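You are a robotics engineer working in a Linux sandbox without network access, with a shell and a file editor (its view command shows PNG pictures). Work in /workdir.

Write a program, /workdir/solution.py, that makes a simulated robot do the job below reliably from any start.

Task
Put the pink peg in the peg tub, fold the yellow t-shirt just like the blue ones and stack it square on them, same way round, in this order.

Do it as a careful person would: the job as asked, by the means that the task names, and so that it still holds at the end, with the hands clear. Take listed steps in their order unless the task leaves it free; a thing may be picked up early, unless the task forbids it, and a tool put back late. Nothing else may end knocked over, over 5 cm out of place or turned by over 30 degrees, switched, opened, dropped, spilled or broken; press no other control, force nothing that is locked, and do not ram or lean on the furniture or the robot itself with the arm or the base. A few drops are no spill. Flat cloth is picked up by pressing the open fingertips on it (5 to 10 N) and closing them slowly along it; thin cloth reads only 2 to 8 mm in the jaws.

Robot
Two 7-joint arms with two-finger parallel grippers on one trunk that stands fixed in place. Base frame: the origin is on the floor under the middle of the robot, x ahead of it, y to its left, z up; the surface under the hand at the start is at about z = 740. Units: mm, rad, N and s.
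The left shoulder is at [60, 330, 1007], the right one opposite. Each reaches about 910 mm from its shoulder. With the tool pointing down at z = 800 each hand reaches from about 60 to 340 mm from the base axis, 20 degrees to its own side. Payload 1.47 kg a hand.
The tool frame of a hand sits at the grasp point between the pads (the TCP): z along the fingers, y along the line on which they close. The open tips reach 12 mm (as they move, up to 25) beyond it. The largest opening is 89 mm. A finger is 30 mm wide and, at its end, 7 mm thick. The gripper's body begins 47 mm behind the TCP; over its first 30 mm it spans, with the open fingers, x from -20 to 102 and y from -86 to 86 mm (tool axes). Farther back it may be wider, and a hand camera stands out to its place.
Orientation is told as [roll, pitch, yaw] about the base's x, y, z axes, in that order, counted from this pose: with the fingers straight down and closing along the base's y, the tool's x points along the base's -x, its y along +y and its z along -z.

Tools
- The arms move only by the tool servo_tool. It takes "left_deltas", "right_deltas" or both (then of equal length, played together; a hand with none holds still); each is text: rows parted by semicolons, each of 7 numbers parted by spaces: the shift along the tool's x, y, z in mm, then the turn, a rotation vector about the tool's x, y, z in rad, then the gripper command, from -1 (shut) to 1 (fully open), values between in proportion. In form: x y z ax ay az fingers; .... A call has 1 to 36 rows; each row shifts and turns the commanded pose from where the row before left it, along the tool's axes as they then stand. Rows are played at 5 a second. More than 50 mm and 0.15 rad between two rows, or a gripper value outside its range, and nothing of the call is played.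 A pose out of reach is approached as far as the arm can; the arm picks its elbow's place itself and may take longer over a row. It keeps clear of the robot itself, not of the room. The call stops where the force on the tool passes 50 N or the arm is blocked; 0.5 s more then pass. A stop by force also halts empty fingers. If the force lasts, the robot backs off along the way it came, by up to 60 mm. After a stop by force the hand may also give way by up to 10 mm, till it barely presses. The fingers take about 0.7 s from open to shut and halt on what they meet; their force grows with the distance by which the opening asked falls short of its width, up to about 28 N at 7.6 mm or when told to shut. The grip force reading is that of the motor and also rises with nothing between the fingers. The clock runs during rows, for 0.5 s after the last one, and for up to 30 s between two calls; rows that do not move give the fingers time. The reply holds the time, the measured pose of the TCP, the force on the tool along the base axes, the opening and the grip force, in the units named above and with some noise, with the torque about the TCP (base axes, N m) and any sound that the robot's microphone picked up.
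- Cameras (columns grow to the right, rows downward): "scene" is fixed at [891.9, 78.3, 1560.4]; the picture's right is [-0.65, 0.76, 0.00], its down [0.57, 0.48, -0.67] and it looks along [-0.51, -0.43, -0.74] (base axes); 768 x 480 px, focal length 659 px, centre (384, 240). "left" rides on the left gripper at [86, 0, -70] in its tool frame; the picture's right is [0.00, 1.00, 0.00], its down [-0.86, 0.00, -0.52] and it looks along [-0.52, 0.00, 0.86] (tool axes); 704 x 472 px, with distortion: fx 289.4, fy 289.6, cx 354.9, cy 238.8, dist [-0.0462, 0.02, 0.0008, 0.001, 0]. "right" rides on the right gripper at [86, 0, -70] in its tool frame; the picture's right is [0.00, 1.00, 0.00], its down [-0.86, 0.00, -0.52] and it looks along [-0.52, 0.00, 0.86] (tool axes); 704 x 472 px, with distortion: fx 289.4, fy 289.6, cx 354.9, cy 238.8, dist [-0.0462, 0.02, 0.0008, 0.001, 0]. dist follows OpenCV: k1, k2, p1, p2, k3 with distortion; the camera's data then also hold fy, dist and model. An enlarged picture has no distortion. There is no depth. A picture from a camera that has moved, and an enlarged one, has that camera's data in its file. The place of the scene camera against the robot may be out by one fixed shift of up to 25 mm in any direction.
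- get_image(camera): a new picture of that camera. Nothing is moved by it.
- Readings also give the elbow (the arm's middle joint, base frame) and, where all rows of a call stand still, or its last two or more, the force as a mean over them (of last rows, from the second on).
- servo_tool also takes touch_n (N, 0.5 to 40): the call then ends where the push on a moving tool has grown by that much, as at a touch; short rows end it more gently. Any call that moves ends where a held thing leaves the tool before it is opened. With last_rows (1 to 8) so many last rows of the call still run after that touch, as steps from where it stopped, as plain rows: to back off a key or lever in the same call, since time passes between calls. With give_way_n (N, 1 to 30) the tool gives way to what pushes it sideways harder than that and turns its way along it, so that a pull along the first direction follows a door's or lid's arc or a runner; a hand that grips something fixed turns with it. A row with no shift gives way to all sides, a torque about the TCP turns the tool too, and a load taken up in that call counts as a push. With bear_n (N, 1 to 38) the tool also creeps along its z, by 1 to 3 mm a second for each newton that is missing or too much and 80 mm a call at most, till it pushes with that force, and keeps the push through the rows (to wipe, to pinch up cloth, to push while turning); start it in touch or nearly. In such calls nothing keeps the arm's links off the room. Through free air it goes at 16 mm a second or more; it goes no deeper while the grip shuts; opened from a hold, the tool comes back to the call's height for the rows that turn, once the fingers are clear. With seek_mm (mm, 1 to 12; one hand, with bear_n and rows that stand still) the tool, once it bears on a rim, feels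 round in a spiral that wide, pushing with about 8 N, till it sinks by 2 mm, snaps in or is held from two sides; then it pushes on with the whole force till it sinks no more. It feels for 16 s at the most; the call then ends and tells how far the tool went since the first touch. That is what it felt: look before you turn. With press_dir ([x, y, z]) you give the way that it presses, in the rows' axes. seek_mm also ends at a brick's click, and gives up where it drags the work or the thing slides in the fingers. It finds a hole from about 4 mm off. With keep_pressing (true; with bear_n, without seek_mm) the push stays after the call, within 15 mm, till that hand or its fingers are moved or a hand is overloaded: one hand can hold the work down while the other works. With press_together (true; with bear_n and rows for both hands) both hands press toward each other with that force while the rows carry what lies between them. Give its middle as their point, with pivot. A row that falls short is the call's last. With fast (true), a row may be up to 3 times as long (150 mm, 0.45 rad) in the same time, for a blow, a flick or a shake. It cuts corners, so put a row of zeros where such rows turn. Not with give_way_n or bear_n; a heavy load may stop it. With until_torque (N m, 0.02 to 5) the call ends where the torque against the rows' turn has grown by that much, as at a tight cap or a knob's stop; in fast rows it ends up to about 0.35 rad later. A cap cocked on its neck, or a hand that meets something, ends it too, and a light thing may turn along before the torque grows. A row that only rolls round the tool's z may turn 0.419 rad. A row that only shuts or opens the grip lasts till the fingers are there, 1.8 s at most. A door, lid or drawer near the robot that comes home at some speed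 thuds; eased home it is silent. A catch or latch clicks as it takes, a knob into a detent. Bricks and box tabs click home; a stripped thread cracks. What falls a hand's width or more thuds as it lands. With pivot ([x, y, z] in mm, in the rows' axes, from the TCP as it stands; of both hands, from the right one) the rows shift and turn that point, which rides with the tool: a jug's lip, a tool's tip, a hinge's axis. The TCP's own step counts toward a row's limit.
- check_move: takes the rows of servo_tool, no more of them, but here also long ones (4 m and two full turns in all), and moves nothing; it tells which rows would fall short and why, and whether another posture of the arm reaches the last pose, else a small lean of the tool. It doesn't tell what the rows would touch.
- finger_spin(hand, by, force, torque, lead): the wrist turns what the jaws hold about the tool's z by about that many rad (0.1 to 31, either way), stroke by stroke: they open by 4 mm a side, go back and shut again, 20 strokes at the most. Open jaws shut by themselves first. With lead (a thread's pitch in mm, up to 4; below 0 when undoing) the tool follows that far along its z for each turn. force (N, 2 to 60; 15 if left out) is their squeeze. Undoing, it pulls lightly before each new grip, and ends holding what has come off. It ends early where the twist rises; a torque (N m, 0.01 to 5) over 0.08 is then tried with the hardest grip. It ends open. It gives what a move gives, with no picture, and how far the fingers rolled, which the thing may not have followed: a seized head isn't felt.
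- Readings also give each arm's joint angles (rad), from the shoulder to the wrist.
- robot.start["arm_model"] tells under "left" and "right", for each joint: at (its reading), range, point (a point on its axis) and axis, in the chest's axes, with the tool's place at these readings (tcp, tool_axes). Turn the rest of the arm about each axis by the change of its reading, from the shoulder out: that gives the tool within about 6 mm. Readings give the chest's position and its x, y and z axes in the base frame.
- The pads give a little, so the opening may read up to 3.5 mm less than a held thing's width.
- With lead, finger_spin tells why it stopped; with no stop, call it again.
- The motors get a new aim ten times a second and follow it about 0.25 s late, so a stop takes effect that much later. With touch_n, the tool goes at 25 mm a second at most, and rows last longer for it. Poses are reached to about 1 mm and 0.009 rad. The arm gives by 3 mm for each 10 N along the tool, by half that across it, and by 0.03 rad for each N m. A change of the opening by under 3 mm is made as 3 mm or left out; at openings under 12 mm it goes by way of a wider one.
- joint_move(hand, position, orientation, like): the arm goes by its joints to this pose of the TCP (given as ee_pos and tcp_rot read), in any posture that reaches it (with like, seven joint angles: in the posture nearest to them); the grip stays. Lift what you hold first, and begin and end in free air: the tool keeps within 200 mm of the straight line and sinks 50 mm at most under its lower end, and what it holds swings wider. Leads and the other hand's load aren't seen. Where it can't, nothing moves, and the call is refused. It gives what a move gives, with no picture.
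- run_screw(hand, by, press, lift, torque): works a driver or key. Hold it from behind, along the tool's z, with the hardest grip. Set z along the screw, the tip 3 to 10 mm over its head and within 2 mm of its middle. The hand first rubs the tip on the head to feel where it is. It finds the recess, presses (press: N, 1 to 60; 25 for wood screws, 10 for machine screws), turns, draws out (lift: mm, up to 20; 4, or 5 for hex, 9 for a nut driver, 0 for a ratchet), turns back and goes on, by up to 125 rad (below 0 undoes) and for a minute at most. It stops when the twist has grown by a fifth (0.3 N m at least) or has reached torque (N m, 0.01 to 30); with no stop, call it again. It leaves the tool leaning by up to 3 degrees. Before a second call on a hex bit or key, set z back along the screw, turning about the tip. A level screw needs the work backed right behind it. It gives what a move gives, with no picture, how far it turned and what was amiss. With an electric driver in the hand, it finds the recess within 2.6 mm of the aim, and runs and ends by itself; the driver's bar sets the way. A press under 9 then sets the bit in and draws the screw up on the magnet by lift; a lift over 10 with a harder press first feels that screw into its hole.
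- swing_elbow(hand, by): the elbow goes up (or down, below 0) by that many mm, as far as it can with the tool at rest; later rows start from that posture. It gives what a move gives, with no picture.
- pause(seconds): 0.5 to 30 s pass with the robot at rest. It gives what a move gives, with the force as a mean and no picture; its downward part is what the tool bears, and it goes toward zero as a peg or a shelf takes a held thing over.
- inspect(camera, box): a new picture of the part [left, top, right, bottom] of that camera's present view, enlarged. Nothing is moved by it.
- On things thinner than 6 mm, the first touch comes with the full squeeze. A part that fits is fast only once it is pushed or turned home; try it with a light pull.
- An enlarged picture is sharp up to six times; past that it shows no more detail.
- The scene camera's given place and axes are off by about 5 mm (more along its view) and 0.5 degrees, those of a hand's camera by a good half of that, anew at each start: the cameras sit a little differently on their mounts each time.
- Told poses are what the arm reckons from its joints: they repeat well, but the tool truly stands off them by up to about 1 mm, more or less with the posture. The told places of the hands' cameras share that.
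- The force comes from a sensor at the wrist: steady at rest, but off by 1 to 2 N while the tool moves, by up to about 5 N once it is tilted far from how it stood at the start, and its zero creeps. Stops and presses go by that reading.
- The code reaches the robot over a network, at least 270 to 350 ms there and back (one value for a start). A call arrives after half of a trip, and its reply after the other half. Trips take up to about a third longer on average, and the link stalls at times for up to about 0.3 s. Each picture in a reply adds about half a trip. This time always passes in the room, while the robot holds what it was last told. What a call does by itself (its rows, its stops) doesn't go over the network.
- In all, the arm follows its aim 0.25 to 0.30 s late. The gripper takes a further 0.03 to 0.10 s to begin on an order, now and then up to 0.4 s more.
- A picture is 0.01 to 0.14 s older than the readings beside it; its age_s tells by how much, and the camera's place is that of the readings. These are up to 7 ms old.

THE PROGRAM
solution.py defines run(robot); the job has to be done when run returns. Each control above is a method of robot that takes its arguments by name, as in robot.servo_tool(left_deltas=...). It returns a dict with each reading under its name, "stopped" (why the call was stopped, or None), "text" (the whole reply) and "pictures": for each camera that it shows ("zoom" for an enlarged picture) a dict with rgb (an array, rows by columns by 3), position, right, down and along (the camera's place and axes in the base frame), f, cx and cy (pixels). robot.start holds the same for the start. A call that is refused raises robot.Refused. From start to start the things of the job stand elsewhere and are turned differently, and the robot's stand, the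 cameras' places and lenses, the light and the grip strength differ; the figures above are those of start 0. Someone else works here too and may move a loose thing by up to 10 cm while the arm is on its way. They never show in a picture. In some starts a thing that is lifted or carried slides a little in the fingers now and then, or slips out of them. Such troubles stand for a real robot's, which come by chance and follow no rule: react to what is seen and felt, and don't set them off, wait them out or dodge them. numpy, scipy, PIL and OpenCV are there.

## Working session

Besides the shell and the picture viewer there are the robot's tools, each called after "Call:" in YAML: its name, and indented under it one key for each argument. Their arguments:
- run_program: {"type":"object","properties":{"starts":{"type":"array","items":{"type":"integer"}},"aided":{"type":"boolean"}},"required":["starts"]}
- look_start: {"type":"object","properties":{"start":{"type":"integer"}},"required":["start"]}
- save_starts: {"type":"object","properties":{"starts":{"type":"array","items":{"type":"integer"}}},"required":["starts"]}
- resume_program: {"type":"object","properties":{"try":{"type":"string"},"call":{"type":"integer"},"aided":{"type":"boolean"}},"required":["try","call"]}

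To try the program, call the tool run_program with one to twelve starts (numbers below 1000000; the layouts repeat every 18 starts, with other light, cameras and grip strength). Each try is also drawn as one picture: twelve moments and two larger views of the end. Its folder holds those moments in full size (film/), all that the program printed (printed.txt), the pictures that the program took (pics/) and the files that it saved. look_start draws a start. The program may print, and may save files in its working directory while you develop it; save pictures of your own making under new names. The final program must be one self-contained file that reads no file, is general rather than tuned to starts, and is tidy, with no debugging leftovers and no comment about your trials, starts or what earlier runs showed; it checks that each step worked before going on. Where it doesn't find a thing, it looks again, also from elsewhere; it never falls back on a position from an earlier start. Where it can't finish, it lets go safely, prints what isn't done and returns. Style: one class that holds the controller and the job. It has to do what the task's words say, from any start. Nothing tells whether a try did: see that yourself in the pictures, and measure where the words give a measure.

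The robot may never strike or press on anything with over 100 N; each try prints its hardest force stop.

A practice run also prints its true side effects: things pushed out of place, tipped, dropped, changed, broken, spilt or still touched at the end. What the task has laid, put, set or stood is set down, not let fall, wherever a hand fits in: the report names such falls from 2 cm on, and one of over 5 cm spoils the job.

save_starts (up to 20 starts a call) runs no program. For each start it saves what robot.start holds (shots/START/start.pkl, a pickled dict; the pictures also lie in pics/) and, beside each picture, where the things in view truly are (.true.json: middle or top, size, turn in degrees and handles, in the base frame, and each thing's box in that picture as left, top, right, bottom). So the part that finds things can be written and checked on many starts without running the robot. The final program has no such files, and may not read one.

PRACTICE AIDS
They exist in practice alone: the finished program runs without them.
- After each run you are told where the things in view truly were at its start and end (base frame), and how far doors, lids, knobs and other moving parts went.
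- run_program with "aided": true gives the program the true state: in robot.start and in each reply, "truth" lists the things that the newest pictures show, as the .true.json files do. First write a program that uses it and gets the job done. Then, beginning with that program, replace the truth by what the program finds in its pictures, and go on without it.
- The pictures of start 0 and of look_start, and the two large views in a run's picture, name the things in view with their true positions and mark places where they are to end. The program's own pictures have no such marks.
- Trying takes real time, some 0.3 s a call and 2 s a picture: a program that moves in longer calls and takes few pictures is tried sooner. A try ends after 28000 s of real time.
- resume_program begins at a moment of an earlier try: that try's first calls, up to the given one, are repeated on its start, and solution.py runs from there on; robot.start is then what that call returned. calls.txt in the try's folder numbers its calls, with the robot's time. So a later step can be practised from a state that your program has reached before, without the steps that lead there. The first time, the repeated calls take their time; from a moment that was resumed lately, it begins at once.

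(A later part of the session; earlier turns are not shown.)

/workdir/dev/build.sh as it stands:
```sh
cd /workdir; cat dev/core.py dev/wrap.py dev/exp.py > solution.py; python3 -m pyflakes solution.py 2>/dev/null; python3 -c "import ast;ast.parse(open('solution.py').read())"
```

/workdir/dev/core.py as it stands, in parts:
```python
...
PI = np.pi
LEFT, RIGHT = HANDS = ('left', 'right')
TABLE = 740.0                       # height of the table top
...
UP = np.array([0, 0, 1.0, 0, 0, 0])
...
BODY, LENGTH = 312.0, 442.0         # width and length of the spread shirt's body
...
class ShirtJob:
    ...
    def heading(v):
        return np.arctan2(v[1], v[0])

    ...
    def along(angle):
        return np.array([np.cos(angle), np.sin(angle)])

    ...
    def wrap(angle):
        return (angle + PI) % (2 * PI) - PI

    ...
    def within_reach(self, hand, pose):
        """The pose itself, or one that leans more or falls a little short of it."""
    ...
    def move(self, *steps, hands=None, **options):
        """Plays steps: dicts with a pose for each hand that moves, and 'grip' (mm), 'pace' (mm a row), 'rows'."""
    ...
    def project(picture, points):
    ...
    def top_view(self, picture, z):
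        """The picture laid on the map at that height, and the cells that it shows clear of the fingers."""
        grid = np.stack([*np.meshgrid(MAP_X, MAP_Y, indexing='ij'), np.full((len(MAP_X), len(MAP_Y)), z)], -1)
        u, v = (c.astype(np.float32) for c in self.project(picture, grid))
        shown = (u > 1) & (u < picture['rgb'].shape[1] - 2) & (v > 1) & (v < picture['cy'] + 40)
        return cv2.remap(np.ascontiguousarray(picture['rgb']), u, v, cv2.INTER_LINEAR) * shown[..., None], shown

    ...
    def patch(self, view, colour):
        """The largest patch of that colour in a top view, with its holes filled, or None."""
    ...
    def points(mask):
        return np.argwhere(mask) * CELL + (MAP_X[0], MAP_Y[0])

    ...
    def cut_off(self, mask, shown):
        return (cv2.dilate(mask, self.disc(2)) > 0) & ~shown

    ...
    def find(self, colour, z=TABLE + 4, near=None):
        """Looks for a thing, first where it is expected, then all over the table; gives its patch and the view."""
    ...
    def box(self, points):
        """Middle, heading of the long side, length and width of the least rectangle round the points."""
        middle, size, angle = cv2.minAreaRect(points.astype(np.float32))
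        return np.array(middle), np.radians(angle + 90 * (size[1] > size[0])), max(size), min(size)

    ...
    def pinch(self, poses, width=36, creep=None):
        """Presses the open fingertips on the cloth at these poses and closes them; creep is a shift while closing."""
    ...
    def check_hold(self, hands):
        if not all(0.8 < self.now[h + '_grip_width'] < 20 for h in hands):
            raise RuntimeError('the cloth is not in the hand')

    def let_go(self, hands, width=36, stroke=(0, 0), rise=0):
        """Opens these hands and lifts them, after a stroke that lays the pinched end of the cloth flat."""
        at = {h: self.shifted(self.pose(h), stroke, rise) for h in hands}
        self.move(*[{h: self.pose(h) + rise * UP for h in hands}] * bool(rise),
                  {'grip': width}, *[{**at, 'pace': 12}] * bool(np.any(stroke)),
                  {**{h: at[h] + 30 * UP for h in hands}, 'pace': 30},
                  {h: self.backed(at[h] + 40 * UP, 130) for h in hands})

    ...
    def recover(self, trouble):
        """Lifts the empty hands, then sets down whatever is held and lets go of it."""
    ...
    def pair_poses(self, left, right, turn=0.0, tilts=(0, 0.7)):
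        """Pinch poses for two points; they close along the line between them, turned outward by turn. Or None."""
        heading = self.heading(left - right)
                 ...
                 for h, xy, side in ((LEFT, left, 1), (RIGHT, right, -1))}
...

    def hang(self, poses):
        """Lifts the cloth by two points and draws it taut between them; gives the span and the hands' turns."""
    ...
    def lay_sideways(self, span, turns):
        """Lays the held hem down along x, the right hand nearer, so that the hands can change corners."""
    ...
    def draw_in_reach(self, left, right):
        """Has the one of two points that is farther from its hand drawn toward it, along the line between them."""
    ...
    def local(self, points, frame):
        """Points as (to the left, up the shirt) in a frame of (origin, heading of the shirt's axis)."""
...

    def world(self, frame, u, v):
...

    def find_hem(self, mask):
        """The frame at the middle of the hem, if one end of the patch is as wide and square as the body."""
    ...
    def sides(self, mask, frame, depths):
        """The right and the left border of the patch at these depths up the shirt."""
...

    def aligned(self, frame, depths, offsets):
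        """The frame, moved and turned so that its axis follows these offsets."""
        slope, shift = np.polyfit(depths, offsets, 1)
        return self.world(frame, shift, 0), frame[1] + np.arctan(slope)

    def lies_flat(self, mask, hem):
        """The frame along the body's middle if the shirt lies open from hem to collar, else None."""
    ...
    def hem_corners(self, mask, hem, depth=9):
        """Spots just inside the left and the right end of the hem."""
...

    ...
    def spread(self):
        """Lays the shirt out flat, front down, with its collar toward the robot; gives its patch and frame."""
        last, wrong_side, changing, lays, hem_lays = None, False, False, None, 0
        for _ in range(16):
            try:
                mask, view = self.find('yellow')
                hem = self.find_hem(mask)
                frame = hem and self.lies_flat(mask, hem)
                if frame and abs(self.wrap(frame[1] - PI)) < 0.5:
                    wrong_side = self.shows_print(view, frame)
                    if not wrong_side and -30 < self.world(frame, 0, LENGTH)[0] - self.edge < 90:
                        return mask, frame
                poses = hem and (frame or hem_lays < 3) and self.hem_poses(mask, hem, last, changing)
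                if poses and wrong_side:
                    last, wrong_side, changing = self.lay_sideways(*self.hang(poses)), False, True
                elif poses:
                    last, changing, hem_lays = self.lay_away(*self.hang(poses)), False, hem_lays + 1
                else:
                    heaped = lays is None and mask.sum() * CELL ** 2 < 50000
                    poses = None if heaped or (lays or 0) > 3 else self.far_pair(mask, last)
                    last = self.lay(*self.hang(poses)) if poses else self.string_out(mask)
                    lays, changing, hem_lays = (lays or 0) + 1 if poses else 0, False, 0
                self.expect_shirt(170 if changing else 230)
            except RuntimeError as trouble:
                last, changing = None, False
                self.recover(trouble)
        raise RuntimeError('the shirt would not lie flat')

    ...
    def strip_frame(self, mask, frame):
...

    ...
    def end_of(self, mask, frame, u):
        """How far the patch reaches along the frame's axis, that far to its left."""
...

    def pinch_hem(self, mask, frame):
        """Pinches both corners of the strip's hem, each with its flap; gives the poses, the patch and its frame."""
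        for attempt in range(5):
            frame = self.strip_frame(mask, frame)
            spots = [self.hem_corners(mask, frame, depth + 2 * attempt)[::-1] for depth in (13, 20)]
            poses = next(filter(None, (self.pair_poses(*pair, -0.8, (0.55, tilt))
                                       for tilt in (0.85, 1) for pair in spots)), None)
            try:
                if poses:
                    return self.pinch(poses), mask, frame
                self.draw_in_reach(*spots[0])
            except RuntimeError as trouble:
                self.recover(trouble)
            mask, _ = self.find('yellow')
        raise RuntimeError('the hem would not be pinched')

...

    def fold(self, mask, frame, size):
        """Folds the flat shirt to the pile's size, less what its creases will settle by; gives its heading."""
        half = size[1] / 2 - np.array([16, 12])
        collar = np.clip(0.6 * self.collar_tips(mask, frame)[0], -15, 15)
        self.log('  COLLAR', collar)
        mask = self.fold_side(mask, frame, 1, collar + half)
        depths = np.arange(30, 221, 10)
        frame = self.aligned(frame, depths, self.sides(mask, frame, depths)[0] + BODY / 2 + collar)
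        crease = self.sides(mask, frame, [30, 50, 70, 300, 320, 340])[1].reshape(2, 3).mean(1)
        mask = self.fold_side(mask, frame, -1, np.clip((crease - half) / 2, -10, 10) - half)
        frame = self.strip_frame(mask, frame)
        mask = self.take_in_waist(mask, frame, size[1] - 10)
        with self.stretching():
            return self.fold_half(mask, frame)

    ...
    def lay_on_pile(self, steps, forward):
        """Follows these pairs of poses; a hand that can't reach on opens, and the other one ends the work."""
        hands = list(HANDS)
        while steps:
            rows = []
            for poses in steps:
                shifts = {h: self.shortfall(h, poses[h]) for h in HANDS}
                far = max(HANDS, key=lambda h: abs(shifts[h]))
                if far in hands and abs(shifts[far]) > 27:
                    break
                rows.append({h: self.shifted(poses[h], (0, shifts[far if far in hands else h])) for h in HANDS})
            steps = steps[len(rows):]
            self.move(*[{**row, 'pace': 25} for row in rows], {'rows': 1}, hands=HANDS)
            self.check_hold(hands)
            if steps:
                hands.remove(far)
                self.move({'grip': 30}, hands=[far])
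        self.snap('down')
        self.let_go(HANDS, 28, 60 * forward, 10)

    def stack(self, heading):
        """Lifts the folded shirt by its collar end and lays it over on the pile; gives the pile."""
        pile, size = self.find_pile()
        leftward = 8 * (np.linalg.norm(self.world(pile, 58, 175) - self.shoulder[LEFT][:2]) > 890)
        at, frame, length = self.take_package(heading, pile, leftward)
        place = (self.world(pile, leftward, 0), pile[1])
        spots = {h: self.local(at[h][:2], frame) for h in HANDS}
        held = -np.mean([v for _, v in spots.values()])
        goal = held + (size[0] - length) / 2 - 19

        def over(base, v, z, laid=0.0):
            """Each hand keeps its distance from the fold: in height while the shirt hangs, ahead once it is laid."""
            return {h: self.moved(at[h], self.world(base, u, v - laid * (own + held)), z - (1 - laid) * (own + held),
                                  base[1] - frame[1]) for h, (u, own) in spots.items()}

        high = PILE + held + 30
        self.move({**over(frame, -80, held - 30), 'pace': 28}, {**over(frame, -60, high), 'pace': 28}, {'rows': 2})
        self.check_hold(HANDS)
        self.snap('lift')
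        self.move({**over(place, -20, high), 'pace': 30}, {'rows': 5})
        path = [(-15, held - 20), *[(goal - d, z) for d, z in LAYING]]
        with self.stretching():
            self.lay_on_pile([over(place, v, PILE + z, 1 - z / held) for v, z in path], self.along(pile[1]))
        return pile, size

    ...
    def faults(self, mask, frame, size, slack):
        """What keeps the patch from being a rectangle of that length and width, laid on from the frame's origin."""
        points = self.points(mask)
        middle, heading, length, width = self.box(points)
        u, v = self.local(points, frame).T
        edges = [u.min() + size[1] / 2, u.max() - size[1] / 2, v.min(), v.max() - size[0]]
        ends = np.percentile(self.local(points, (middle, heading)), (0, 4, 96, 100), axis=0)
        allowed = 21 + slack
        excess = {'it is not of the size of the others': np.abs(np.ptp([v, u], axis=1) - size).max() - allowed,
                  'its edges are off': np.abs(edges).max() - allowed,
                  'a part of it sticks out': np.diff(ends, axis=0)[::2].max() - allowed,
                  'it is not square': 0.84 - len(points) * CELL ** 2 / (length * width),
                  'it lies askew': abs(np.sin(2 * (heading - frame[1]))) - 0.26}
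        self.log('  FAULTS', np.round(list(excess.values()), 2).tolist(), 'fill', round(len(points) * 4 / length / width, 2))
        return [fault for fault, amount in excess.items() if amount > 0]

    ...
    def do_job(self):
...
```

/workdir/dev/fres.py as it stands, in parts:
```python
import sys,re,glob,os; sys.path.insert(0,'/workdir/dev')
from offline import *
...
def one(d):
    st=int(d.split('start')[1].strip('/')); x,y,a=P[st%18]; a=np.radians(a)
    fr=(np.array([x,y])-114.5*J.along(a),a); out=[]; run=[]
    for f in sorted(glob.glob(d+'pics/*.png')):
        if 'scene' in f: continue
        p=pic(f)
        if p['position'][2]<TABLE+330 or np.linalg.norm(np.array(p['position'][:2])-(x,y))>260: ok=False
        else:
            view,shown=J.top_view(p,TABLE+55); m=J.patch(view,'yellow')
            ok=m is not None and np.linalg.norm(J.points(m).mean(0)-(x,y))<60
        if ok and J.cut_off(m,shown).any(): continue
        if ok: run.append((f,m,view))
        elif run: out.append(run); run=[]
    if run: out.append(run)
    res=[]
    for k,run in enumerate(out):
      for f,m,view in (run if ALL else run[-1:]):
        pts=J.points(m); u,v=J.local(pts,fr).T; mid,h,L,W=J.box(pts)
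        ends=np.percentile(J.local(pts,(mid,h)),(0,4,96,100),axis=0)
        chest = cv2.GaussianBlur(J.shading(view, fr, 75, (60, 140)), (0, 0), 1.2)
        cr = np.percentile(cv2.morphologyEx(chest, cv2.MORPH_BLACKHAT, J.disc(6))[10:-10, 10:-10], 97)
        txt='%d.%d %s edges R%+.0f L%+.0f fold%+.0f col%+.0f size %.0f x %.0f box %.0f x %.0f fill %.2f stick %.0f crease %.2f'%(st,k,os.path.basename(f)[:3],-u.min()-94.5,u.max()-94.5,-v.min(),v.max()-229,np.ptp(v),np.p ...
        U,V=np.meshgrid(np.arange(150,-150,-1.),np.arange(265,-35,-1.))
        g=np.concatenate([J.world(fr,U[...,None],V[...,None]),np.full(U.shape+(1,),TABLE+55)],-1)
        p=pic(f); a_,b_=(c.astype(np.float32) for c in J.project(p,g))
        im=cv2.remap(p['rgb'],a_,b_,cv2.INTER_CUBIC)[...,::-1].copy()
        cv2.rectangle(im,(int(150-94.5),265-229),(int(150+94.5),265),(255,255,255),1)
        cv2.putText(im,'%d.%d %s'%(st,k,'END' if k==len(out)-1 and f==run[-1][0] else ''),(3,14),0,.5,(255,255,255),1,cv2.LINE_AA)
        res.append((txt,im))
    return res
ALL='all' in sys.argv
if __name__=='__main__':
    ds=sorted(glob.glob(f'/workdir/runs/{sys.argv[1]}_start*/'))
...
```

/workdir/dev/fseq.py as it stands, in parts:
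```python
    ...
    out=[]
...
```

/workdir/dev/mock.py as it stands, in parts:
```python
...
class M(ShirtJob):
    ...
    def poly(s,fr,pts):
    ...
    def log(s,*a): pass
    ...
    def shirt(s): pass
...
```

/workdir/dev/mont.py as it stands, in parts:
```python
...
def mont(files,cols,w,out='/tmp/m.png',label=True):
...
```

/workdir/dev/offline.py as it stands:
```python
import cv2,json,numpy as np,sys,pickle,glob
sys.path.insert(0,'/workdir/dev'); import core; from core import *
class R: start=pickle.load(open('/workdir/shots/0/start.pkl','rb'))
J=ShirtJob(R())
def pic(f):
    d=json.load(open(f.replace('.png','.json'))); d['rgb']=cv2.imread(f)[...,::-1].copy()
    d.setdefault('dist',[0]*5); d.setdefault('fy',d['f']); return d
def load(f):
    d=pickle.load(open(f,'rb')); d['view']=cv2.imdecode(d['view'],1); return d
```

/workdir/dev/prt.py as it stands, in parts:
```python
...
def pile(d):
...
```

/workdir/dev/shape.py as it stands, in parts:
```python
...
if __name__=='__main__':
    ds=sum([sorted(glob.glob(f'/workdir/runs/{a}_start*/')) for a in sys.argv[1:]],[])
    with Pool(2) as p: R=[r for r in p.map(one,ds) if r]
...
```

View /tmp/m.png

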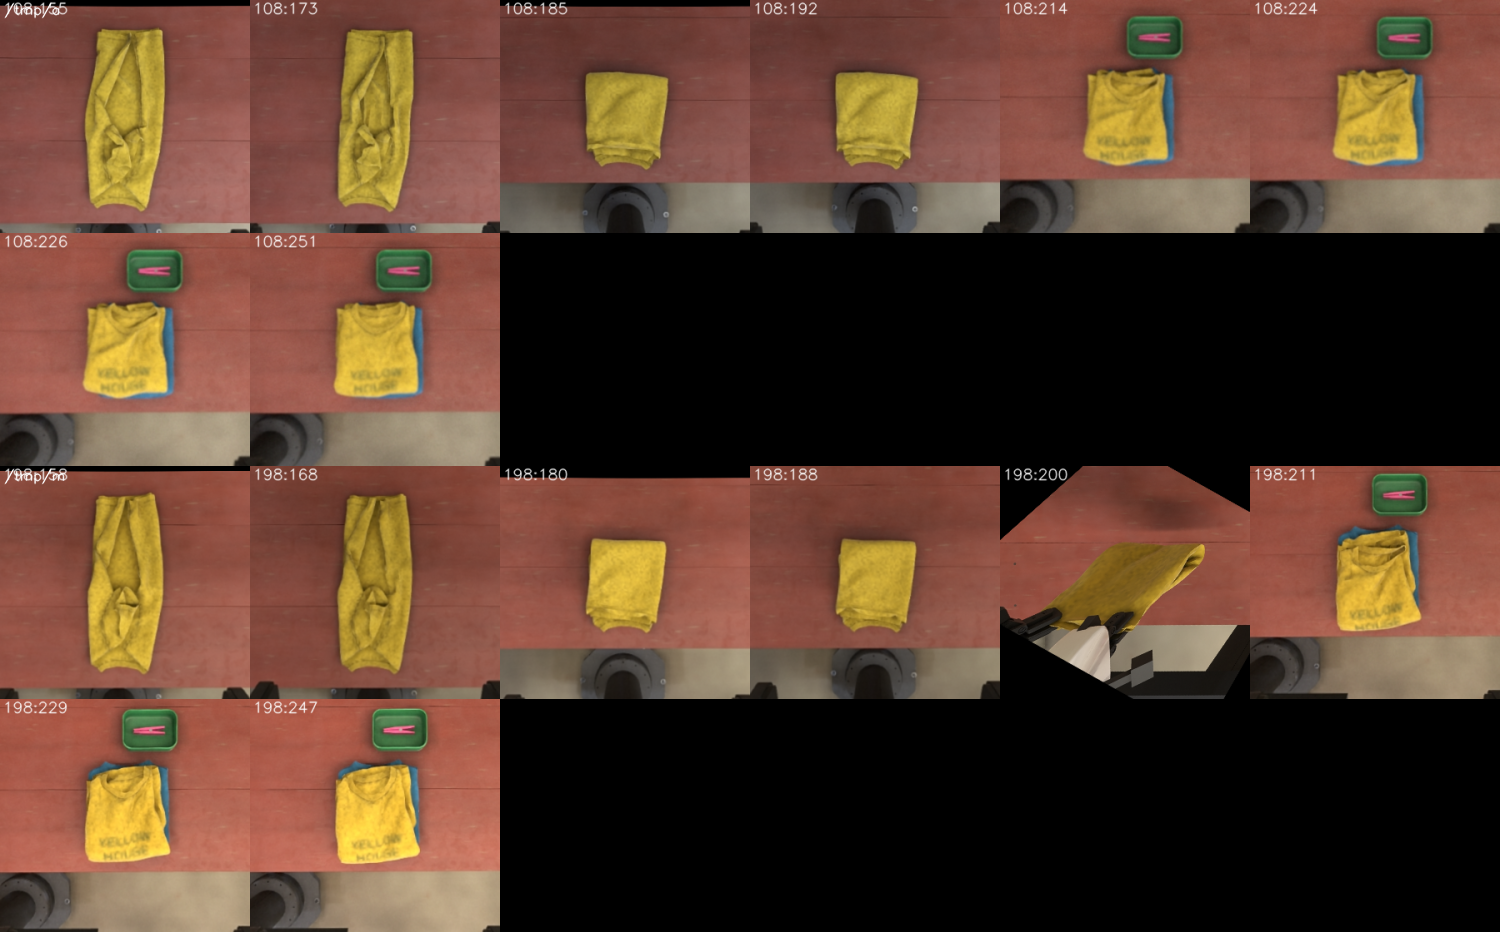

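```bash
cd /workdir; cat > dev/strips.py <<'E'
import sys; sys.path.insert(0,'/workdir/dev')
from fres import *
def one(d):
    out=[]; prev=None; flat=None
    for f in sorted(glob.glob(d+'pics/*.png')):
        if 'scene' in f or 'zoom' in f: continue
        p=pic(f)
        if p['position'][2]<TABLE+330: continue
        view,shown=J.top_view(p,TABLE+4); m=J.patch(view,'yellow')
        if m is None or J.cut_off(m,shown).sum()>20: continue
        pts=J.points(m); mid,h,L,W=J.box(pts); h=h if np.cos(h)<0 else h+PI
        if len(pts)*4>125000:
            hem=J.find_hem(m); fr=hem and J.lies_flat(m,hem)
            if fr and abs(J.wrap(fr[1]-PI))<.5:
                u,v=J.local(pts,fr).T; flat=(round(v.max()),round(u.min()),round(u.max()),len(pts)*4//1000)
        if L>380 and W<225: prev=(f,m,(mid-L/2*J.along(h),h),L)
        elif prev and L<260 and W>150:
            f0,m0,fr,L0=prev; prev=None; fr=J.aligned(fr,np.arange(40,351,10),J.sides(m0,fr,np.arange(40,351,10)).mean(0))
            s=J.sides(m0,fr,np.arange(20,401,40)).round().astype(int)
            out.append((f'{d[-13:-1]}:{os.path.basename(f0)[:3]} flat{flat} L{L0:.0f} R{(-s[0]).tolist()} L{s[1].tolist()} pkg {np.ptp(J.local(pts,fr),axis=0).round()}',f0,f,mid,J.points(m0).mean(0)))
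    return out
def crop(f,c,w,h):
    p=pic(f); U,V=np.meshgrid(np.arange(w,-w,-2.),np.arange(h,-h,-2.)); g=np.stack([c[0]+V,c[1]+U,np.full(U.shape,TABLE+6)],-1); a,b=(x.astype(np.float32) for x in J.project(p,g))
    return cv2.remap(p['rgb'],a,b,cv2.INTER_LINEAR)[...,::-1].copy()
if __name__=='__main__':
    ds=sum([sorted(glob.glob(f'/workdir/runs/{a}_start*/')) for a in sys.argv[1:]],[])
    with Pool(2) as p: R=sum(p.map(one,ds),[])
    ims=[]
    for t,f0,f,c,c0 in R:
        print(t); im=np.vstack([crop(f0,c0,140,240),crop(f,c,140,130)]); cv2.putText(im,t[9:16],(2,12),0,.45,(255,255,255),1,cv2.LINE_AA); ims.append(im)
    mont(ims,11,140)
E
python3 dev/strips.py 030 031
```

```text
030_start105:214 flat(435, -213, 230, 142) L439 R[78, 85, 88, 89, 86, 87, 89, 86, 82, 78] L[85, 87, 87, 86, 84, 88, 90, 87, 83, 76] pkg [196. 226.]
030_start108:173 flat(444, -194, 220, 144) L440 R[82, 84, 85, 87, 86, 84, 85, 85, 84, 82] L[78, 83, 85, 88, 86, 85, 87, 86, 80, 75] pkg [201. 230.]
030_start163:158 flat(431, -234, 218, 140) L434 R[82, 83, 90, 90, 91, 94, 84, 79, 82, 84] L[78, 85, 90, 90, 89, 88, 88, 83, 80, 74] pkg [189. 216.]
030_start164:191 flat(433, -209, 200, 135) L429 R[80, 82, 82, 88, 90, 89, 89, 87, 83, 81] L[80, 84, 86, 86, 86, 88, 90, 88, 82, 74] pkg [206. 229.]
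030_start165:179 flat(435, -228, 189, 141) L445 R[81, 86, 87, 90, 88, 85, 86, 87, 86, 80] L[76, 85, 89, 90, 85, 86, 88, 87, 84, 81] pkg [200. 233.]
030_start167:164 flat(429, -220, 207, 138) L436 R[71, 75, 81, 86, 86, 86, 84, 80, 80, 82] L[71, 75, 79, 87, 86, 84, 82, 81, 81, 74] pkg [212. 230.]
030_start168:269 flat(444, -218, 200, 142) L442 R[82, 85, 85, 84, 84, 90, 94, 94, 94, 93] L[73, 80, 84, 86, 91, 93, 94, 92, 90, 84] pkg [195. 230.]
030_start170:172 flat(432, -197, 235, 139) L429 R[87, 83, 85, 83, 83, 85, 86, 86, 86, 84] L[72, 77, 83, 89, 91, 85, 89, 84, 78, 72] pkg [200. 221.]
030_start172:173 flat(437, -223, 206, 141) L434 R[86, 87, 89, 94, 91, 90, 91, 92, 89, 84] L[87, 88, 89, 92, 91, 92, 93, 92, 88, 81] pkg [205. 231.]
030_start176:193 flat(434, -191, 210, 135) L432 R[77, 83, 83, 86, 90, 90, 90, 88, 80, 78] L[85, 85, 85, 86, 84, 90, 90, 88, 84, 76] pkg [202. 232.]
030_start177:332 flat(423, -213, 216, 135) L449 R[75, 77, 83, 88, 89, 90, 93, 92, 89, 87] L[70, 78, 84, 88, 89, 91, 93, 91, 91, 90] pkg [207. 229.]
030_start179:166 flat(444, -227, 243, 149) L449 R[81, 86, 87, 91, 91, 86, 91, 93, 93, 90] L[79, 84, 87, 90, 90, 92, 93, 91, 90, 85] pkg [205. 228.]
031_start200:154 flat(443, -237, 231, 147) L441 R[76, 82, 79, 84, 88, 91, 92, 86, 83, 78] L[74, 77, 84, 88, 89, 90, 90, 85, 83, 80] pkg [193. 232.]
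031_start201:201 flat(437, -202, 198, 137) L443 R[76, 83, 85, 90, 91, 86, 88, 89, 88, 87] L[77, 82, 85, 88, 86, 89, 92, 90, 85, 76] pkg [215. 230.]
031_start201:414 flat(435, -200, 219, 138) L437 R[85, 87, 86, 86, 92, 86, 86, 88, 86, 83] L[77, 83, 87, 89, 91, 90, 90, 86, 80, 74] pkg [205. 222.]
031_start202:167 flat(432, -207, 225, 141) L444 R[73, 80, 82, 86, 87, 91, 93, 86, 90, 88] L[74, 78, 82, 89, 91, 87, 90, 90, 87, 81] pkg [193. 231.]
031_start203:162 flat(425, -206, 206, 135) L437 R[78, 81, 85, 87, 88, 88, 89, 81, 80, 79] L[78, 84, 85, 86, 86, 87, 87, 85, 79, 71] pkg [195. 233.]
031_start203:422 flat(421, -215, 209, 133) L424 R[70, 77, 82, 86, 83, 88, 89, 87, 90, 88] L[63, 75, 82, 85, 87, 86, 90, 89, 86, 78] pkg [194. 225.]
031_start204:164 flat(431, -199, 220, 139) L438 R[80, 81, 84, 89, 90, 90, 90, 86, 86, 87] L[83, 83, 85, 86, 86, 88, 90, 89, 84, 79] pkg [191. 221.]
031_start205:178 flat(432, -205, 206, 139) L433 R[79, 85, 88, 91, 89, 86, 88, 85, 84, 82] L[83, 85, 88, 89, 89, 88, 87, 85, 82, 74] pkg [203. 229.]
031_start206:315 flatNone L430 R[74, 77, 81, 84, 86, 81, 79, 87, 92, 100] L[79, 82, 82, 81, 79, 74, 80, 94, 85, 83] pkg [204. 221.]
031_start206:608 flat(408, -193, 207, 128) L417 R[75, 82, 88, 90, 92, 90, 87, 89, 87, 80] L[76, 85, 87, 89, 90, 92, 92, 88, 84, 79] pkg [209. 196.]
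031_start206:741 flat(425, -223, 208, 140) L427 R[82, 85, 86, 86, 91, 92, 89, 86, 79, 72] L[79, 84, 87, 90, 89, 88, 89, 86, 83, 74] pkg [232. 229.]
031_start207:184 flat(426, -188, 207, 133) L430 R[77, 83, 86, 90, 91, 85, 86, 88, 85, 83] L[81, 85, 86, 88, 85, 85, 90, 88, 81, 73] pkg [195. 222.]
031_start208:160 flat(437, -218, 209, 141) L444 R[79, 79, 85, 87, 87, 87, 85, 81, 83, 79] L[75, 81, 83, 85, 87, 89, 87, 83, 77, 71] pkg [184. 224.]
031_start209:248 flat(444, -215, 206, 142) L442 R[77, 82, 83, 88, 90, 83, 81, 84, 85, 79] L[75, 81, 84, 87, 87, 88, 88, 85, 78, 68] pkg [195. 238.]
031_start210:157 flat(435, -205, 204, 136) L435 R[79, 79, 83, 89, 91, 87, 87, 89, 91, 87] L[71, 73, 85, 91, 93, 91, 89, 88, 84, 76] pkg [212. 217.]
031_start210:436 flat(436, -210, 202, 136) L442 R[82, 82, 87, 89, 91, 89, 85, 84, 84, 82] L[77, 81, 87, 90, 90, 90, 90, 86, 77, 67] pkg [198. 238.]
031_start210:591 flat(420, -203, 195, 130) L427 R[80, 83, 86, 86, 87, 86, 89, 86, 81, 70] L[75, 84, 87, 86, 85, 82, 88, 87, 84, 79] pkg [199. 234.]
031_start211:153 flat(438, -209, 224, 141) L440 R[76, 76, 76, 79, 81, 81, 81, 80, 82, 80] L[66, 72, 76, 82, 85, 87, 83, 81, 74, 70] pkg [184. 217.]
```

View /tmp/m.png

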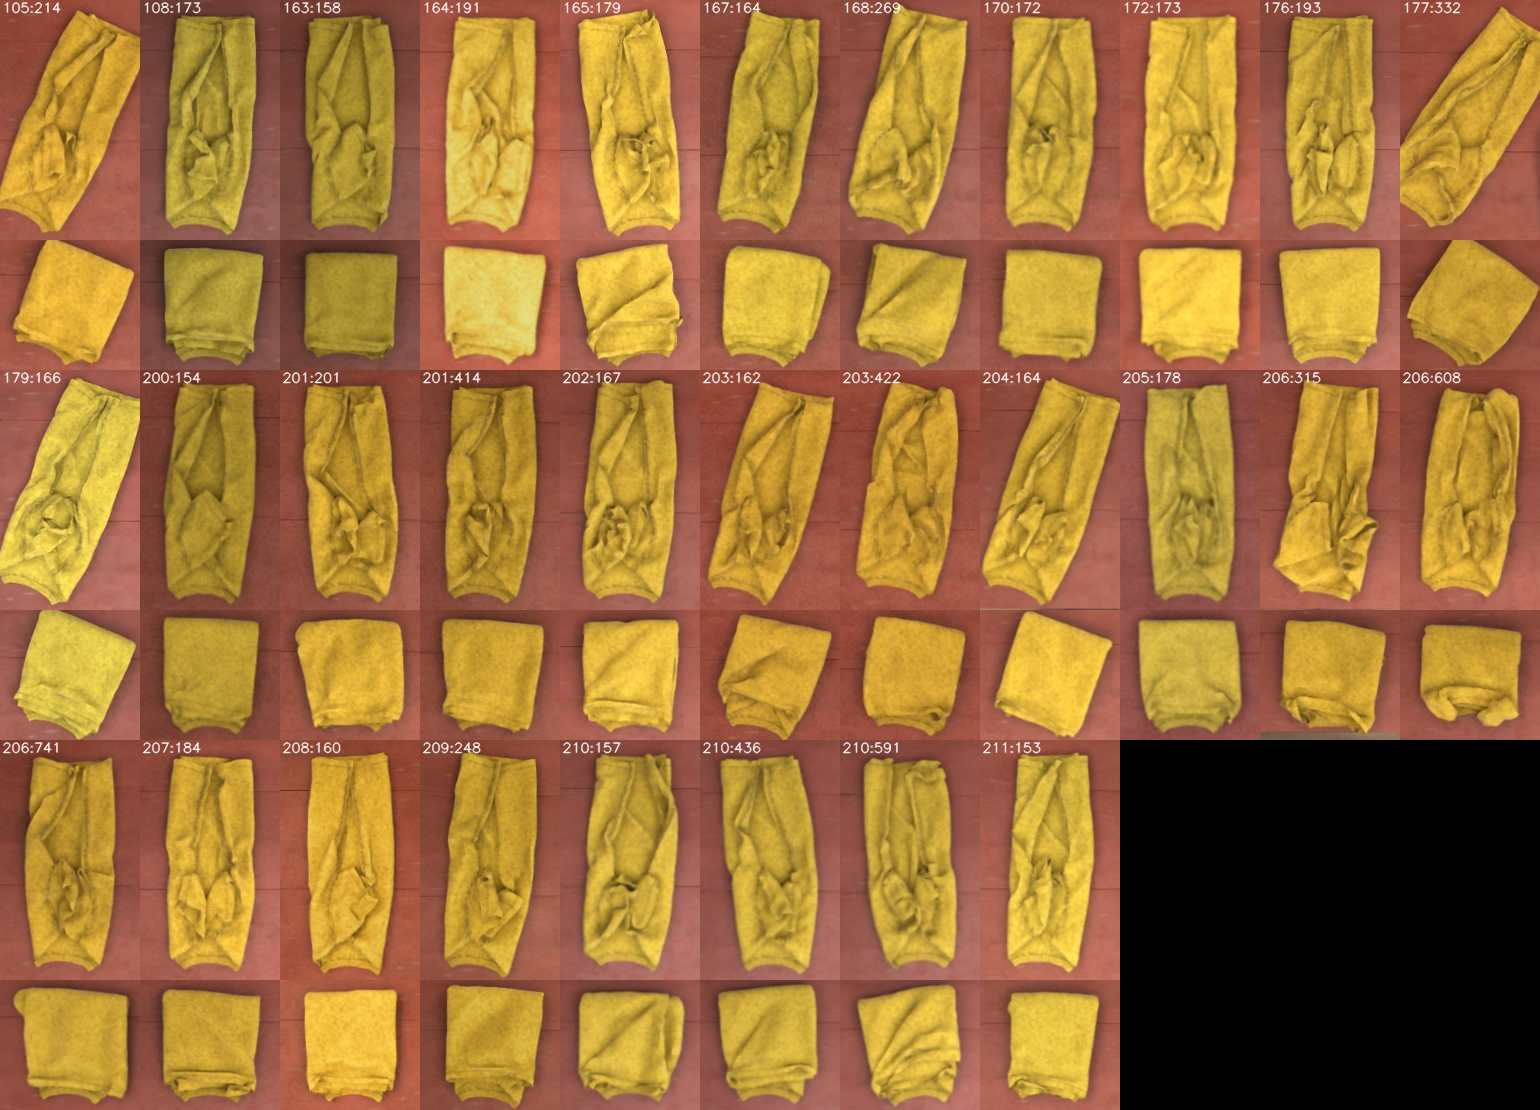

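```bash
cd /workdir; python3 dev/fseq.py 031 260 6 203:300:400 210:440:560 207:100:145 201:330:375
```

```text
(no output)
```

View /tmp/m.png

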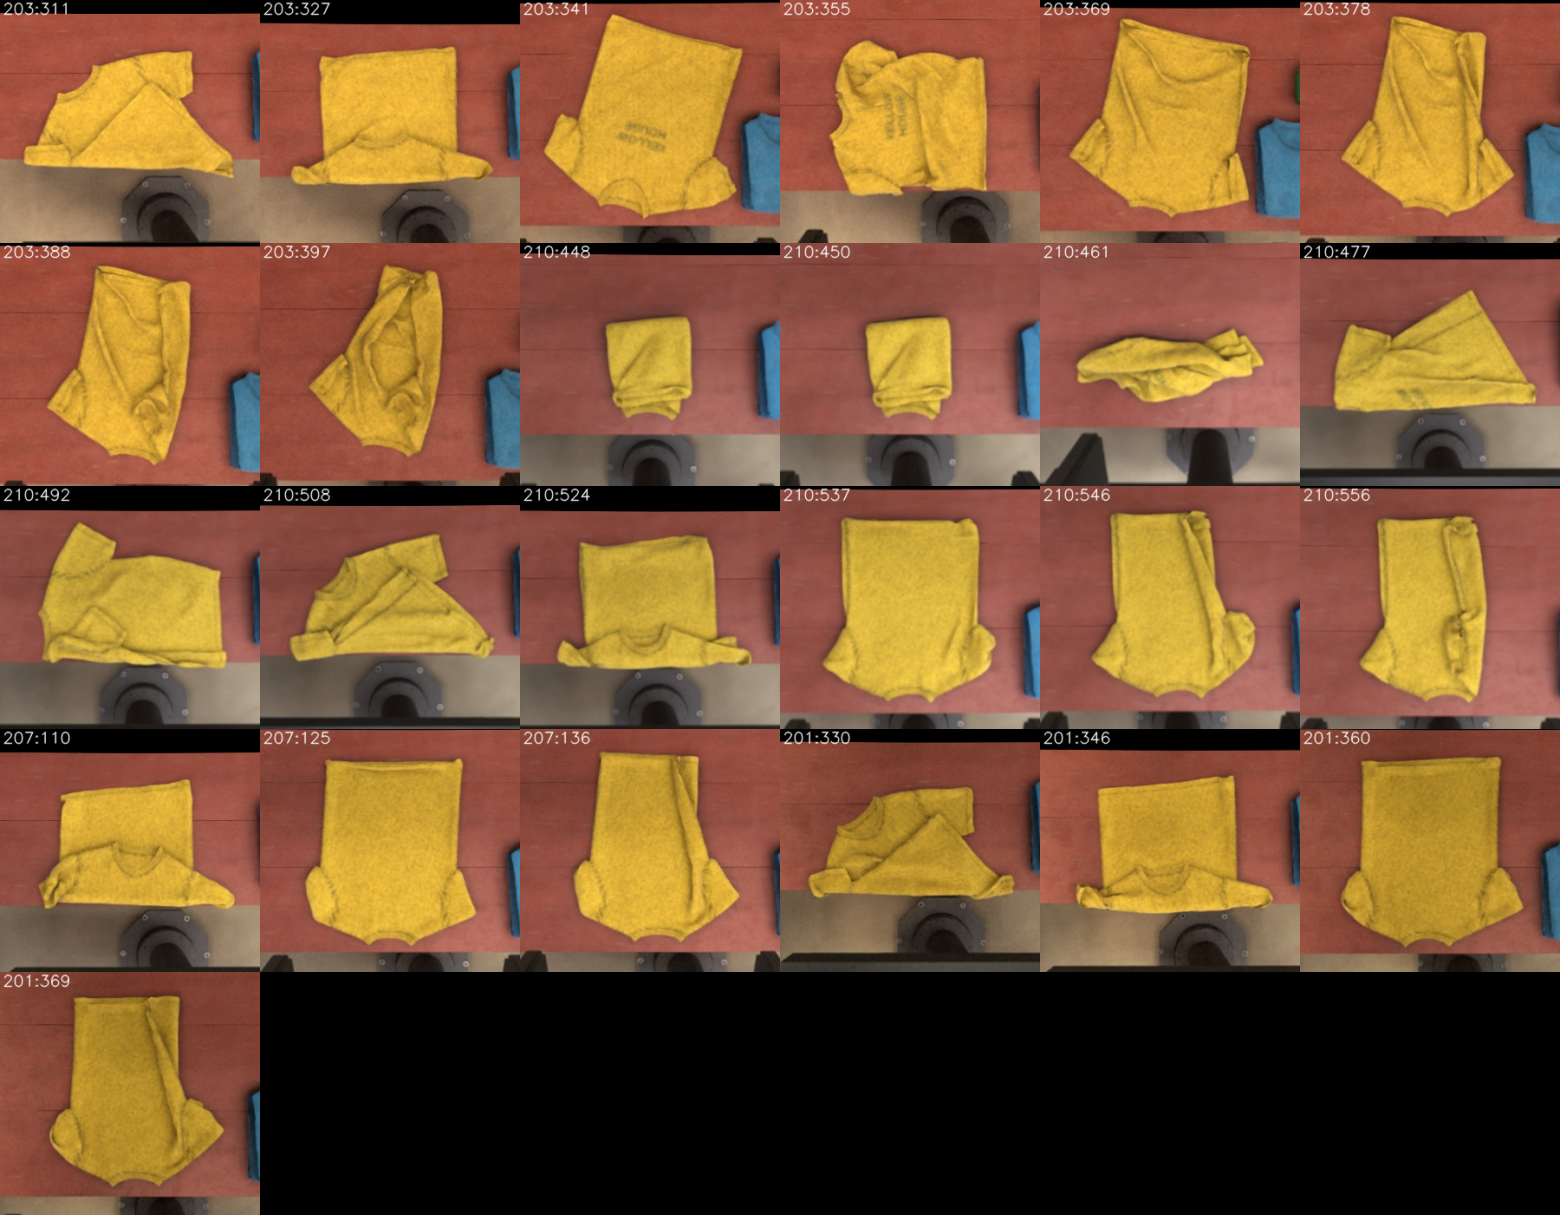

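```bash
cd /workdir; python3 - <<'E'
s=open('dev/core.py').read()
def sub(a,b):
    global s
    assert s.count(a)==1,(a,s.count(a))
    s=s.replace(a,b)
sub("""                    if not wrong_side and -30 < self.world(frame, 0, LENGTH)[0] - self.edge < 90:
""","""                    drawn_out = self.length_of(mask, frame) > LENGTH - 15 or hem_lays > 2
                    if drawn_out and not wrong_side and -30 < self.world(frame, 0, LENGTH)[0] - self.edge < 90:
""")
sub("""                    last, wrong_side, changing = self.lay_sideways(*self.hang(poses)), False, True
""","""                    last, wrong_side, changing, hem_lays = self.lay_sideways(*self.hang(poses)), False, True, 0
""")
sub("""    def aligned(self, frame, depths, offsets):""","""    def length_of(self, mask, frame):
        return self.local(self.points(mask), frame)[:, 1].max()

    def aligned(self, frame, depths, offsets):""")
a=s.index("    def pinch_hem(self"); b=s.index("    def fold(self, mask")
s=s[:a]+'''    def lay_hem_over(self, at, mask, frame):
        """Lays the pinched hem of the strip over on its shoulders, each corner to its mirror image."""
        held = self.local(np.array(self.hem_corners(mask, frame)[::-1]), frame)
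        landing = np.mean([self.end_of(mask, frame, u) for u in (-66, 66)]) - 42 + held[:, 1].mean()
        half = max(np.linalg.norm(at[LEFT][:2] - at[RIGHT][:2]) / 2 + 9, 46)
        away = self.wrap(frame[1] + PI)
        ends = {h: np.array([*self.world(frame, held[:, 0].mean() - side * half, landing - v), TABLE + 22,
                             away + PI - side * PI / 2, *(0.55 * self.along(away - side * PI / 2))])
                for h, side, v in zip(HANDS, (1, -1), held[:, 1])}
        self.log('  HEM', landing, half, held.round().tolist())
        arc = [(0.3 * t + 0.35 * (1 - np.cos(PI * t)), 140 * np.sin(PI * t)) for t in np.linspace(0, 1, 11)[1:]]
        self.move(*[{**{h: at[h] + (ends[h] - at[h]) * share + z * UP for h in HANDS}, 'pace': 30} for share, z in arc])
        self.check_hold(HANDS)
        self.let_go(HANDS, 30, 35 * self.along(frame[1]), 7)
        self.seen['yellow'] = self.world(frame, 0, 320)[None]

    def fold_half(self, mask, frame):
        """Folds the strip in half by both corners of its hem, each with its flap; gives the strip's heading."""
        for attempt in range(5):
            frame = self.strip_frame(mask, frame)
            spots = [self.hem_corners(mask, frame, depth + 2 * attempt)[::-1] for depth in (13, 20)]
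            poses = next(filter(None, (self.pair_poses(*pair, -0.8, (0.55, tilt))
                                       for tilt in (0.85, 1) for pair in spots)), None)
            try:
                if poses:
                    self.lay_hem_over(self.pinch(poses), mask, frame)
                    return frame[1]
                self.draw_in_reach(*spots[0])
            except RuntimeError as trouble:
                self.recover(trouble)
            mask, _ = self.find('yellow')
            _, _, length, width = self.box(self.points(mask))
            if length < LENGTH - 50 or width > 0.7 * BODY:
                break
        raise RuntimeError('the shirt would not fold in half')

'''+s[b:]
sub("""                if far in hands and abs(shifts[far]) > 27:""","""                if far in hands and abs(shifts[far]) > 45:""")
sub("""        \"\"\"Lifts the folded shirt by its collar end and lays it over on the pile; gives the pile.\"\"\"
""","""        \"\"\"Lifts the folded shirt by its collar end and lays it over on the pile; gives the pile.

        Where the left hand has to give way for its reach, it holds farther out and the fold is aimed to the right.\"\"\"
""")
sub("place = (self.world(pile, leftward, 0), pile[1])","place = (self.world(pile, 3 - 1.4 * leftward, 0), pile[1] - 0.025)")
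sub("goal = held + (size[0] - length) / 2 - 19","goal = held + (size[0] - length) / 2 - 18")
sub("allowed = 21 + slack","allowed = 22 + slack")
open('dev/core.py','w').write(s)
E
cat > dev/exp.py <<'E'
import sys
ATTEMPTS = 1
class Exp(Dev):
    def spread(s):
        flat = super().spread(); s.log('FLAT', s.n, flat[1], s.length_of(*flat)); return flat
    def find_pile(s):
        p = super().find_pile(); s.log('PILE', *p); return p
    def stack(s, heading):
        return super().stack(heading)
    def on_pile(s, pile, size):
        r = super().on_pile(pile, size); name = sys._getframe(1).f_code.co_name[:4]
        s.log('RESULT', name, s.shirt())
        return r
    def snap(s, name, *a): pass
def run(robot):
    s = Exp(robot)
    try:
        s.do_job()
    except Exception:
        s.log('CRASH', traceback.format_exc())
E
sh dev/build.sh; python3 dev/mock.py; grep -n "pinch_hem" dev/core.py; python3 - <<'E'
import sys; sys.path.insert(0,'/workdir/dev')
from mock import *
s=M(0); s.worst=dict.fromkeys(HANDS,0); s.pile=(np.array([371.6,-545.5]),0.04)
old=M.move
def mv(s,*steps,**k):
    for st in steps:
        if LEFT in st: print(np.round(s.within_reach(LEFT,st[LEFT])[:3]),round(s.tilt(s.within_reach(LEFT,st[LEFT])),2),np.round(st[RIGHT][:3]) if RIGHT in st else '')
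        else: print(st)
    old(s,*steps,**k)
M.move=mv
s.mask=s.poly((np.array([485,0.]),PI),[(-92,-110),(92,-110),(92,110),(-92,110)]); s.stack(PI)
E
```

```text
0 y0 th0.00 | lay 0.10/0.10 low0 | sides 0.20/0.20 low0 | d741/742 | half 0.55/0.55 low0 | LETGO [ 4.991e+02 -4.521e+02  8.315e+02  1.600e+00  3.000e-01 -9.000e-01] | stack 1.06/0.33 low0 | tug 0.00/0.00 low0 | pat 0.00/0.00 low0
1 y32 th0.00 | lay 0.05/0.10 low0 | sides 0.15/0.29 low0 | d731/753 | half 0.55/0.55 low0 | stack 0.54/0.33 low0 | tug 0.00/0.00 low0 | pat 0.00/0.00 low0
3 y158 th0.00 | lay 0.00/0.30 low0 | sides 0.25/0.00 low0 | d702/810 | half 0.55/0.55 low0 | stack 0.33/0.33 low0 | tug 0.00/0.00 low0 | pat 0.00/0.00 low0
4 y0 th0.00 | lay 0.10/0.10 low0 | sides 0.20/0.20 low0 | d741/742 | half 0.55/0.55 low0 | stack 0.86/0.33 low0 | tug 0.00/0.00 low0 | pat 0.00/0.00 low0
5 y182 th-0.25 | lay 0.40/0.25 low0 | sides 0.40/0.62 low0 | d791/806 | half 0.55/0.55 low0 | stack 0.33/0.33 low0 | tug 0.00/0.00 low0 | pat 0.00/0.00 low0
6 y282 th-0.30 | lay 0.30/0.30 low0 | sides 0.30/0.00 low0 | d762/826 | half 0.55/0.55 low0 | stack 0.33/0.33 low0 | tug 0.00/0.00 low0 | pat 0.00/0.00 low0
7 y80 th-0.05 | lay 0.25/0.35 low0 | sides 0.35/0.59 low0 | d779/810 | half 0.55/0.55 low0 | stack 0.54/0.33 low0 | tug 0.00/0.00 low0 | pat 0.00/0.00 low0
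8 y82 th-0.10 | lay 0.50/0.45 low0 | sides 0.60/0.75 low0 | d823/834 | half 0.60/0.65 low0 | stack 0.64/0.33 low0 | tug 0.00/0.00 low0 | pat 0.00/0.00 low0
10 y66 th0.00 | lay 0.05/0.15 low0 | sides 0.10/0.34 low0 | d721/767 | half 0.55/0.55 low0 | stack 0.65/0.33 low0 | tug 0.00/0.00 low0 | pat 0.00/0.00 low0
11 y232 th-0.15 | lay 0.10/0.25 low0 | sides 0.20/0.00 low0 | d719/812 | half 0.55/0.55 low0 | stack 0.33/0.33 low0 | tug 0.00/0.00 low0 | pat 0.00/0.00 low0
15 y388 th-0.30 | lay 0.30/0.55 low0 | sides 0.35/0.00 low0 | d755/885 | half 0.55/1.00 low0 | stack 0.33/0.33 low0 | tug 0.00/0.00 low0 | pat 0.00/0.00 low0
16 y332 th-0.30 | lay 0.15/0.25 low0 | sides 0.15/0.00 low0 | d721/823 | half 0.55/0.55 low0 | stack 0.33/0.33 low0 | tug 0.00/0.00 low0 | pat 0.00/0.00 low0
[369. 116. 906.] 0.54 [367. -65. 917.]
[408.  56. 786.] 0.54 [408. -46. 785.]
[408.  56. 752.] 0.54 [408. -46. 751.]
{'rows': 2}
{'grip': 51}
[414.  56. 752.] 0.54 [414. -46. 751.]
{'grip': 41}
[418.  56. 752.] 0.54 [418. -46. 751.]
{'grip': 31}
[424.  56. 752.] 0.54 [424. -46. 751.]
{'grip': 0}
[434.  56. 797.] 0.54 [434. -46. 796.]
[474.  56. 827.] 0.54 [474. -46. 826.]
{'rows': 2}
[516.  58. 894.] 0.45 [516. -48. 893.]
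[536.  58. 996.] 0.45 [536. -48. 995.]
{'rows': 2}
[ 351. -496.  996.] 0.89 [ 353. -602.  995.]
{'rows': 5}
[ 356. -496.  946.] 0.79 [ 358. -602.  945.]
[ 412. -495.  902.] 0.88 [ 413. -601.  901.]
[ 439. -490.  879.] 0.98 [ 443. -601.  878.]
[ 452. -482.  867.] 0.98 [ 458. -597.  866.]
[ 467. -473.  856.] 0.97 [ 473. -588.  855.]
[ 482. -464.  844.] 0.97 [ 488. -579.  843.]
[ 499. -456.  832.] 0.97 [ 503. -567.  831.]
{'rows': 1}
{'grip': 30}
[ 518. -441.  816.] 0.97 [ 522. -599.  815.]
[ 524. -435.  802.] 0.97 [ 528. -599.  801.]
{'rows': 1}
[ 524. -435.  812.] 0.97 [ 528. -599.  811.]
{'grip': 28}
[ 570. -412.  812.] 1.06 [ 588. -597.  811.]
[ 570. -412.  842.] 1.01 [ 588. -597.  841.]
[ 552. -331.  926.] 0.97 [ 588. -615.  979.]
```

```bash
cd /workdir; sed -i 's/width > 0.7 \* BODY/width > 0.75 * BODY/' dev/core.py; sh dev/build.sh; cp dev/core.py dev/core_033.py
```

```text
(no output)
```

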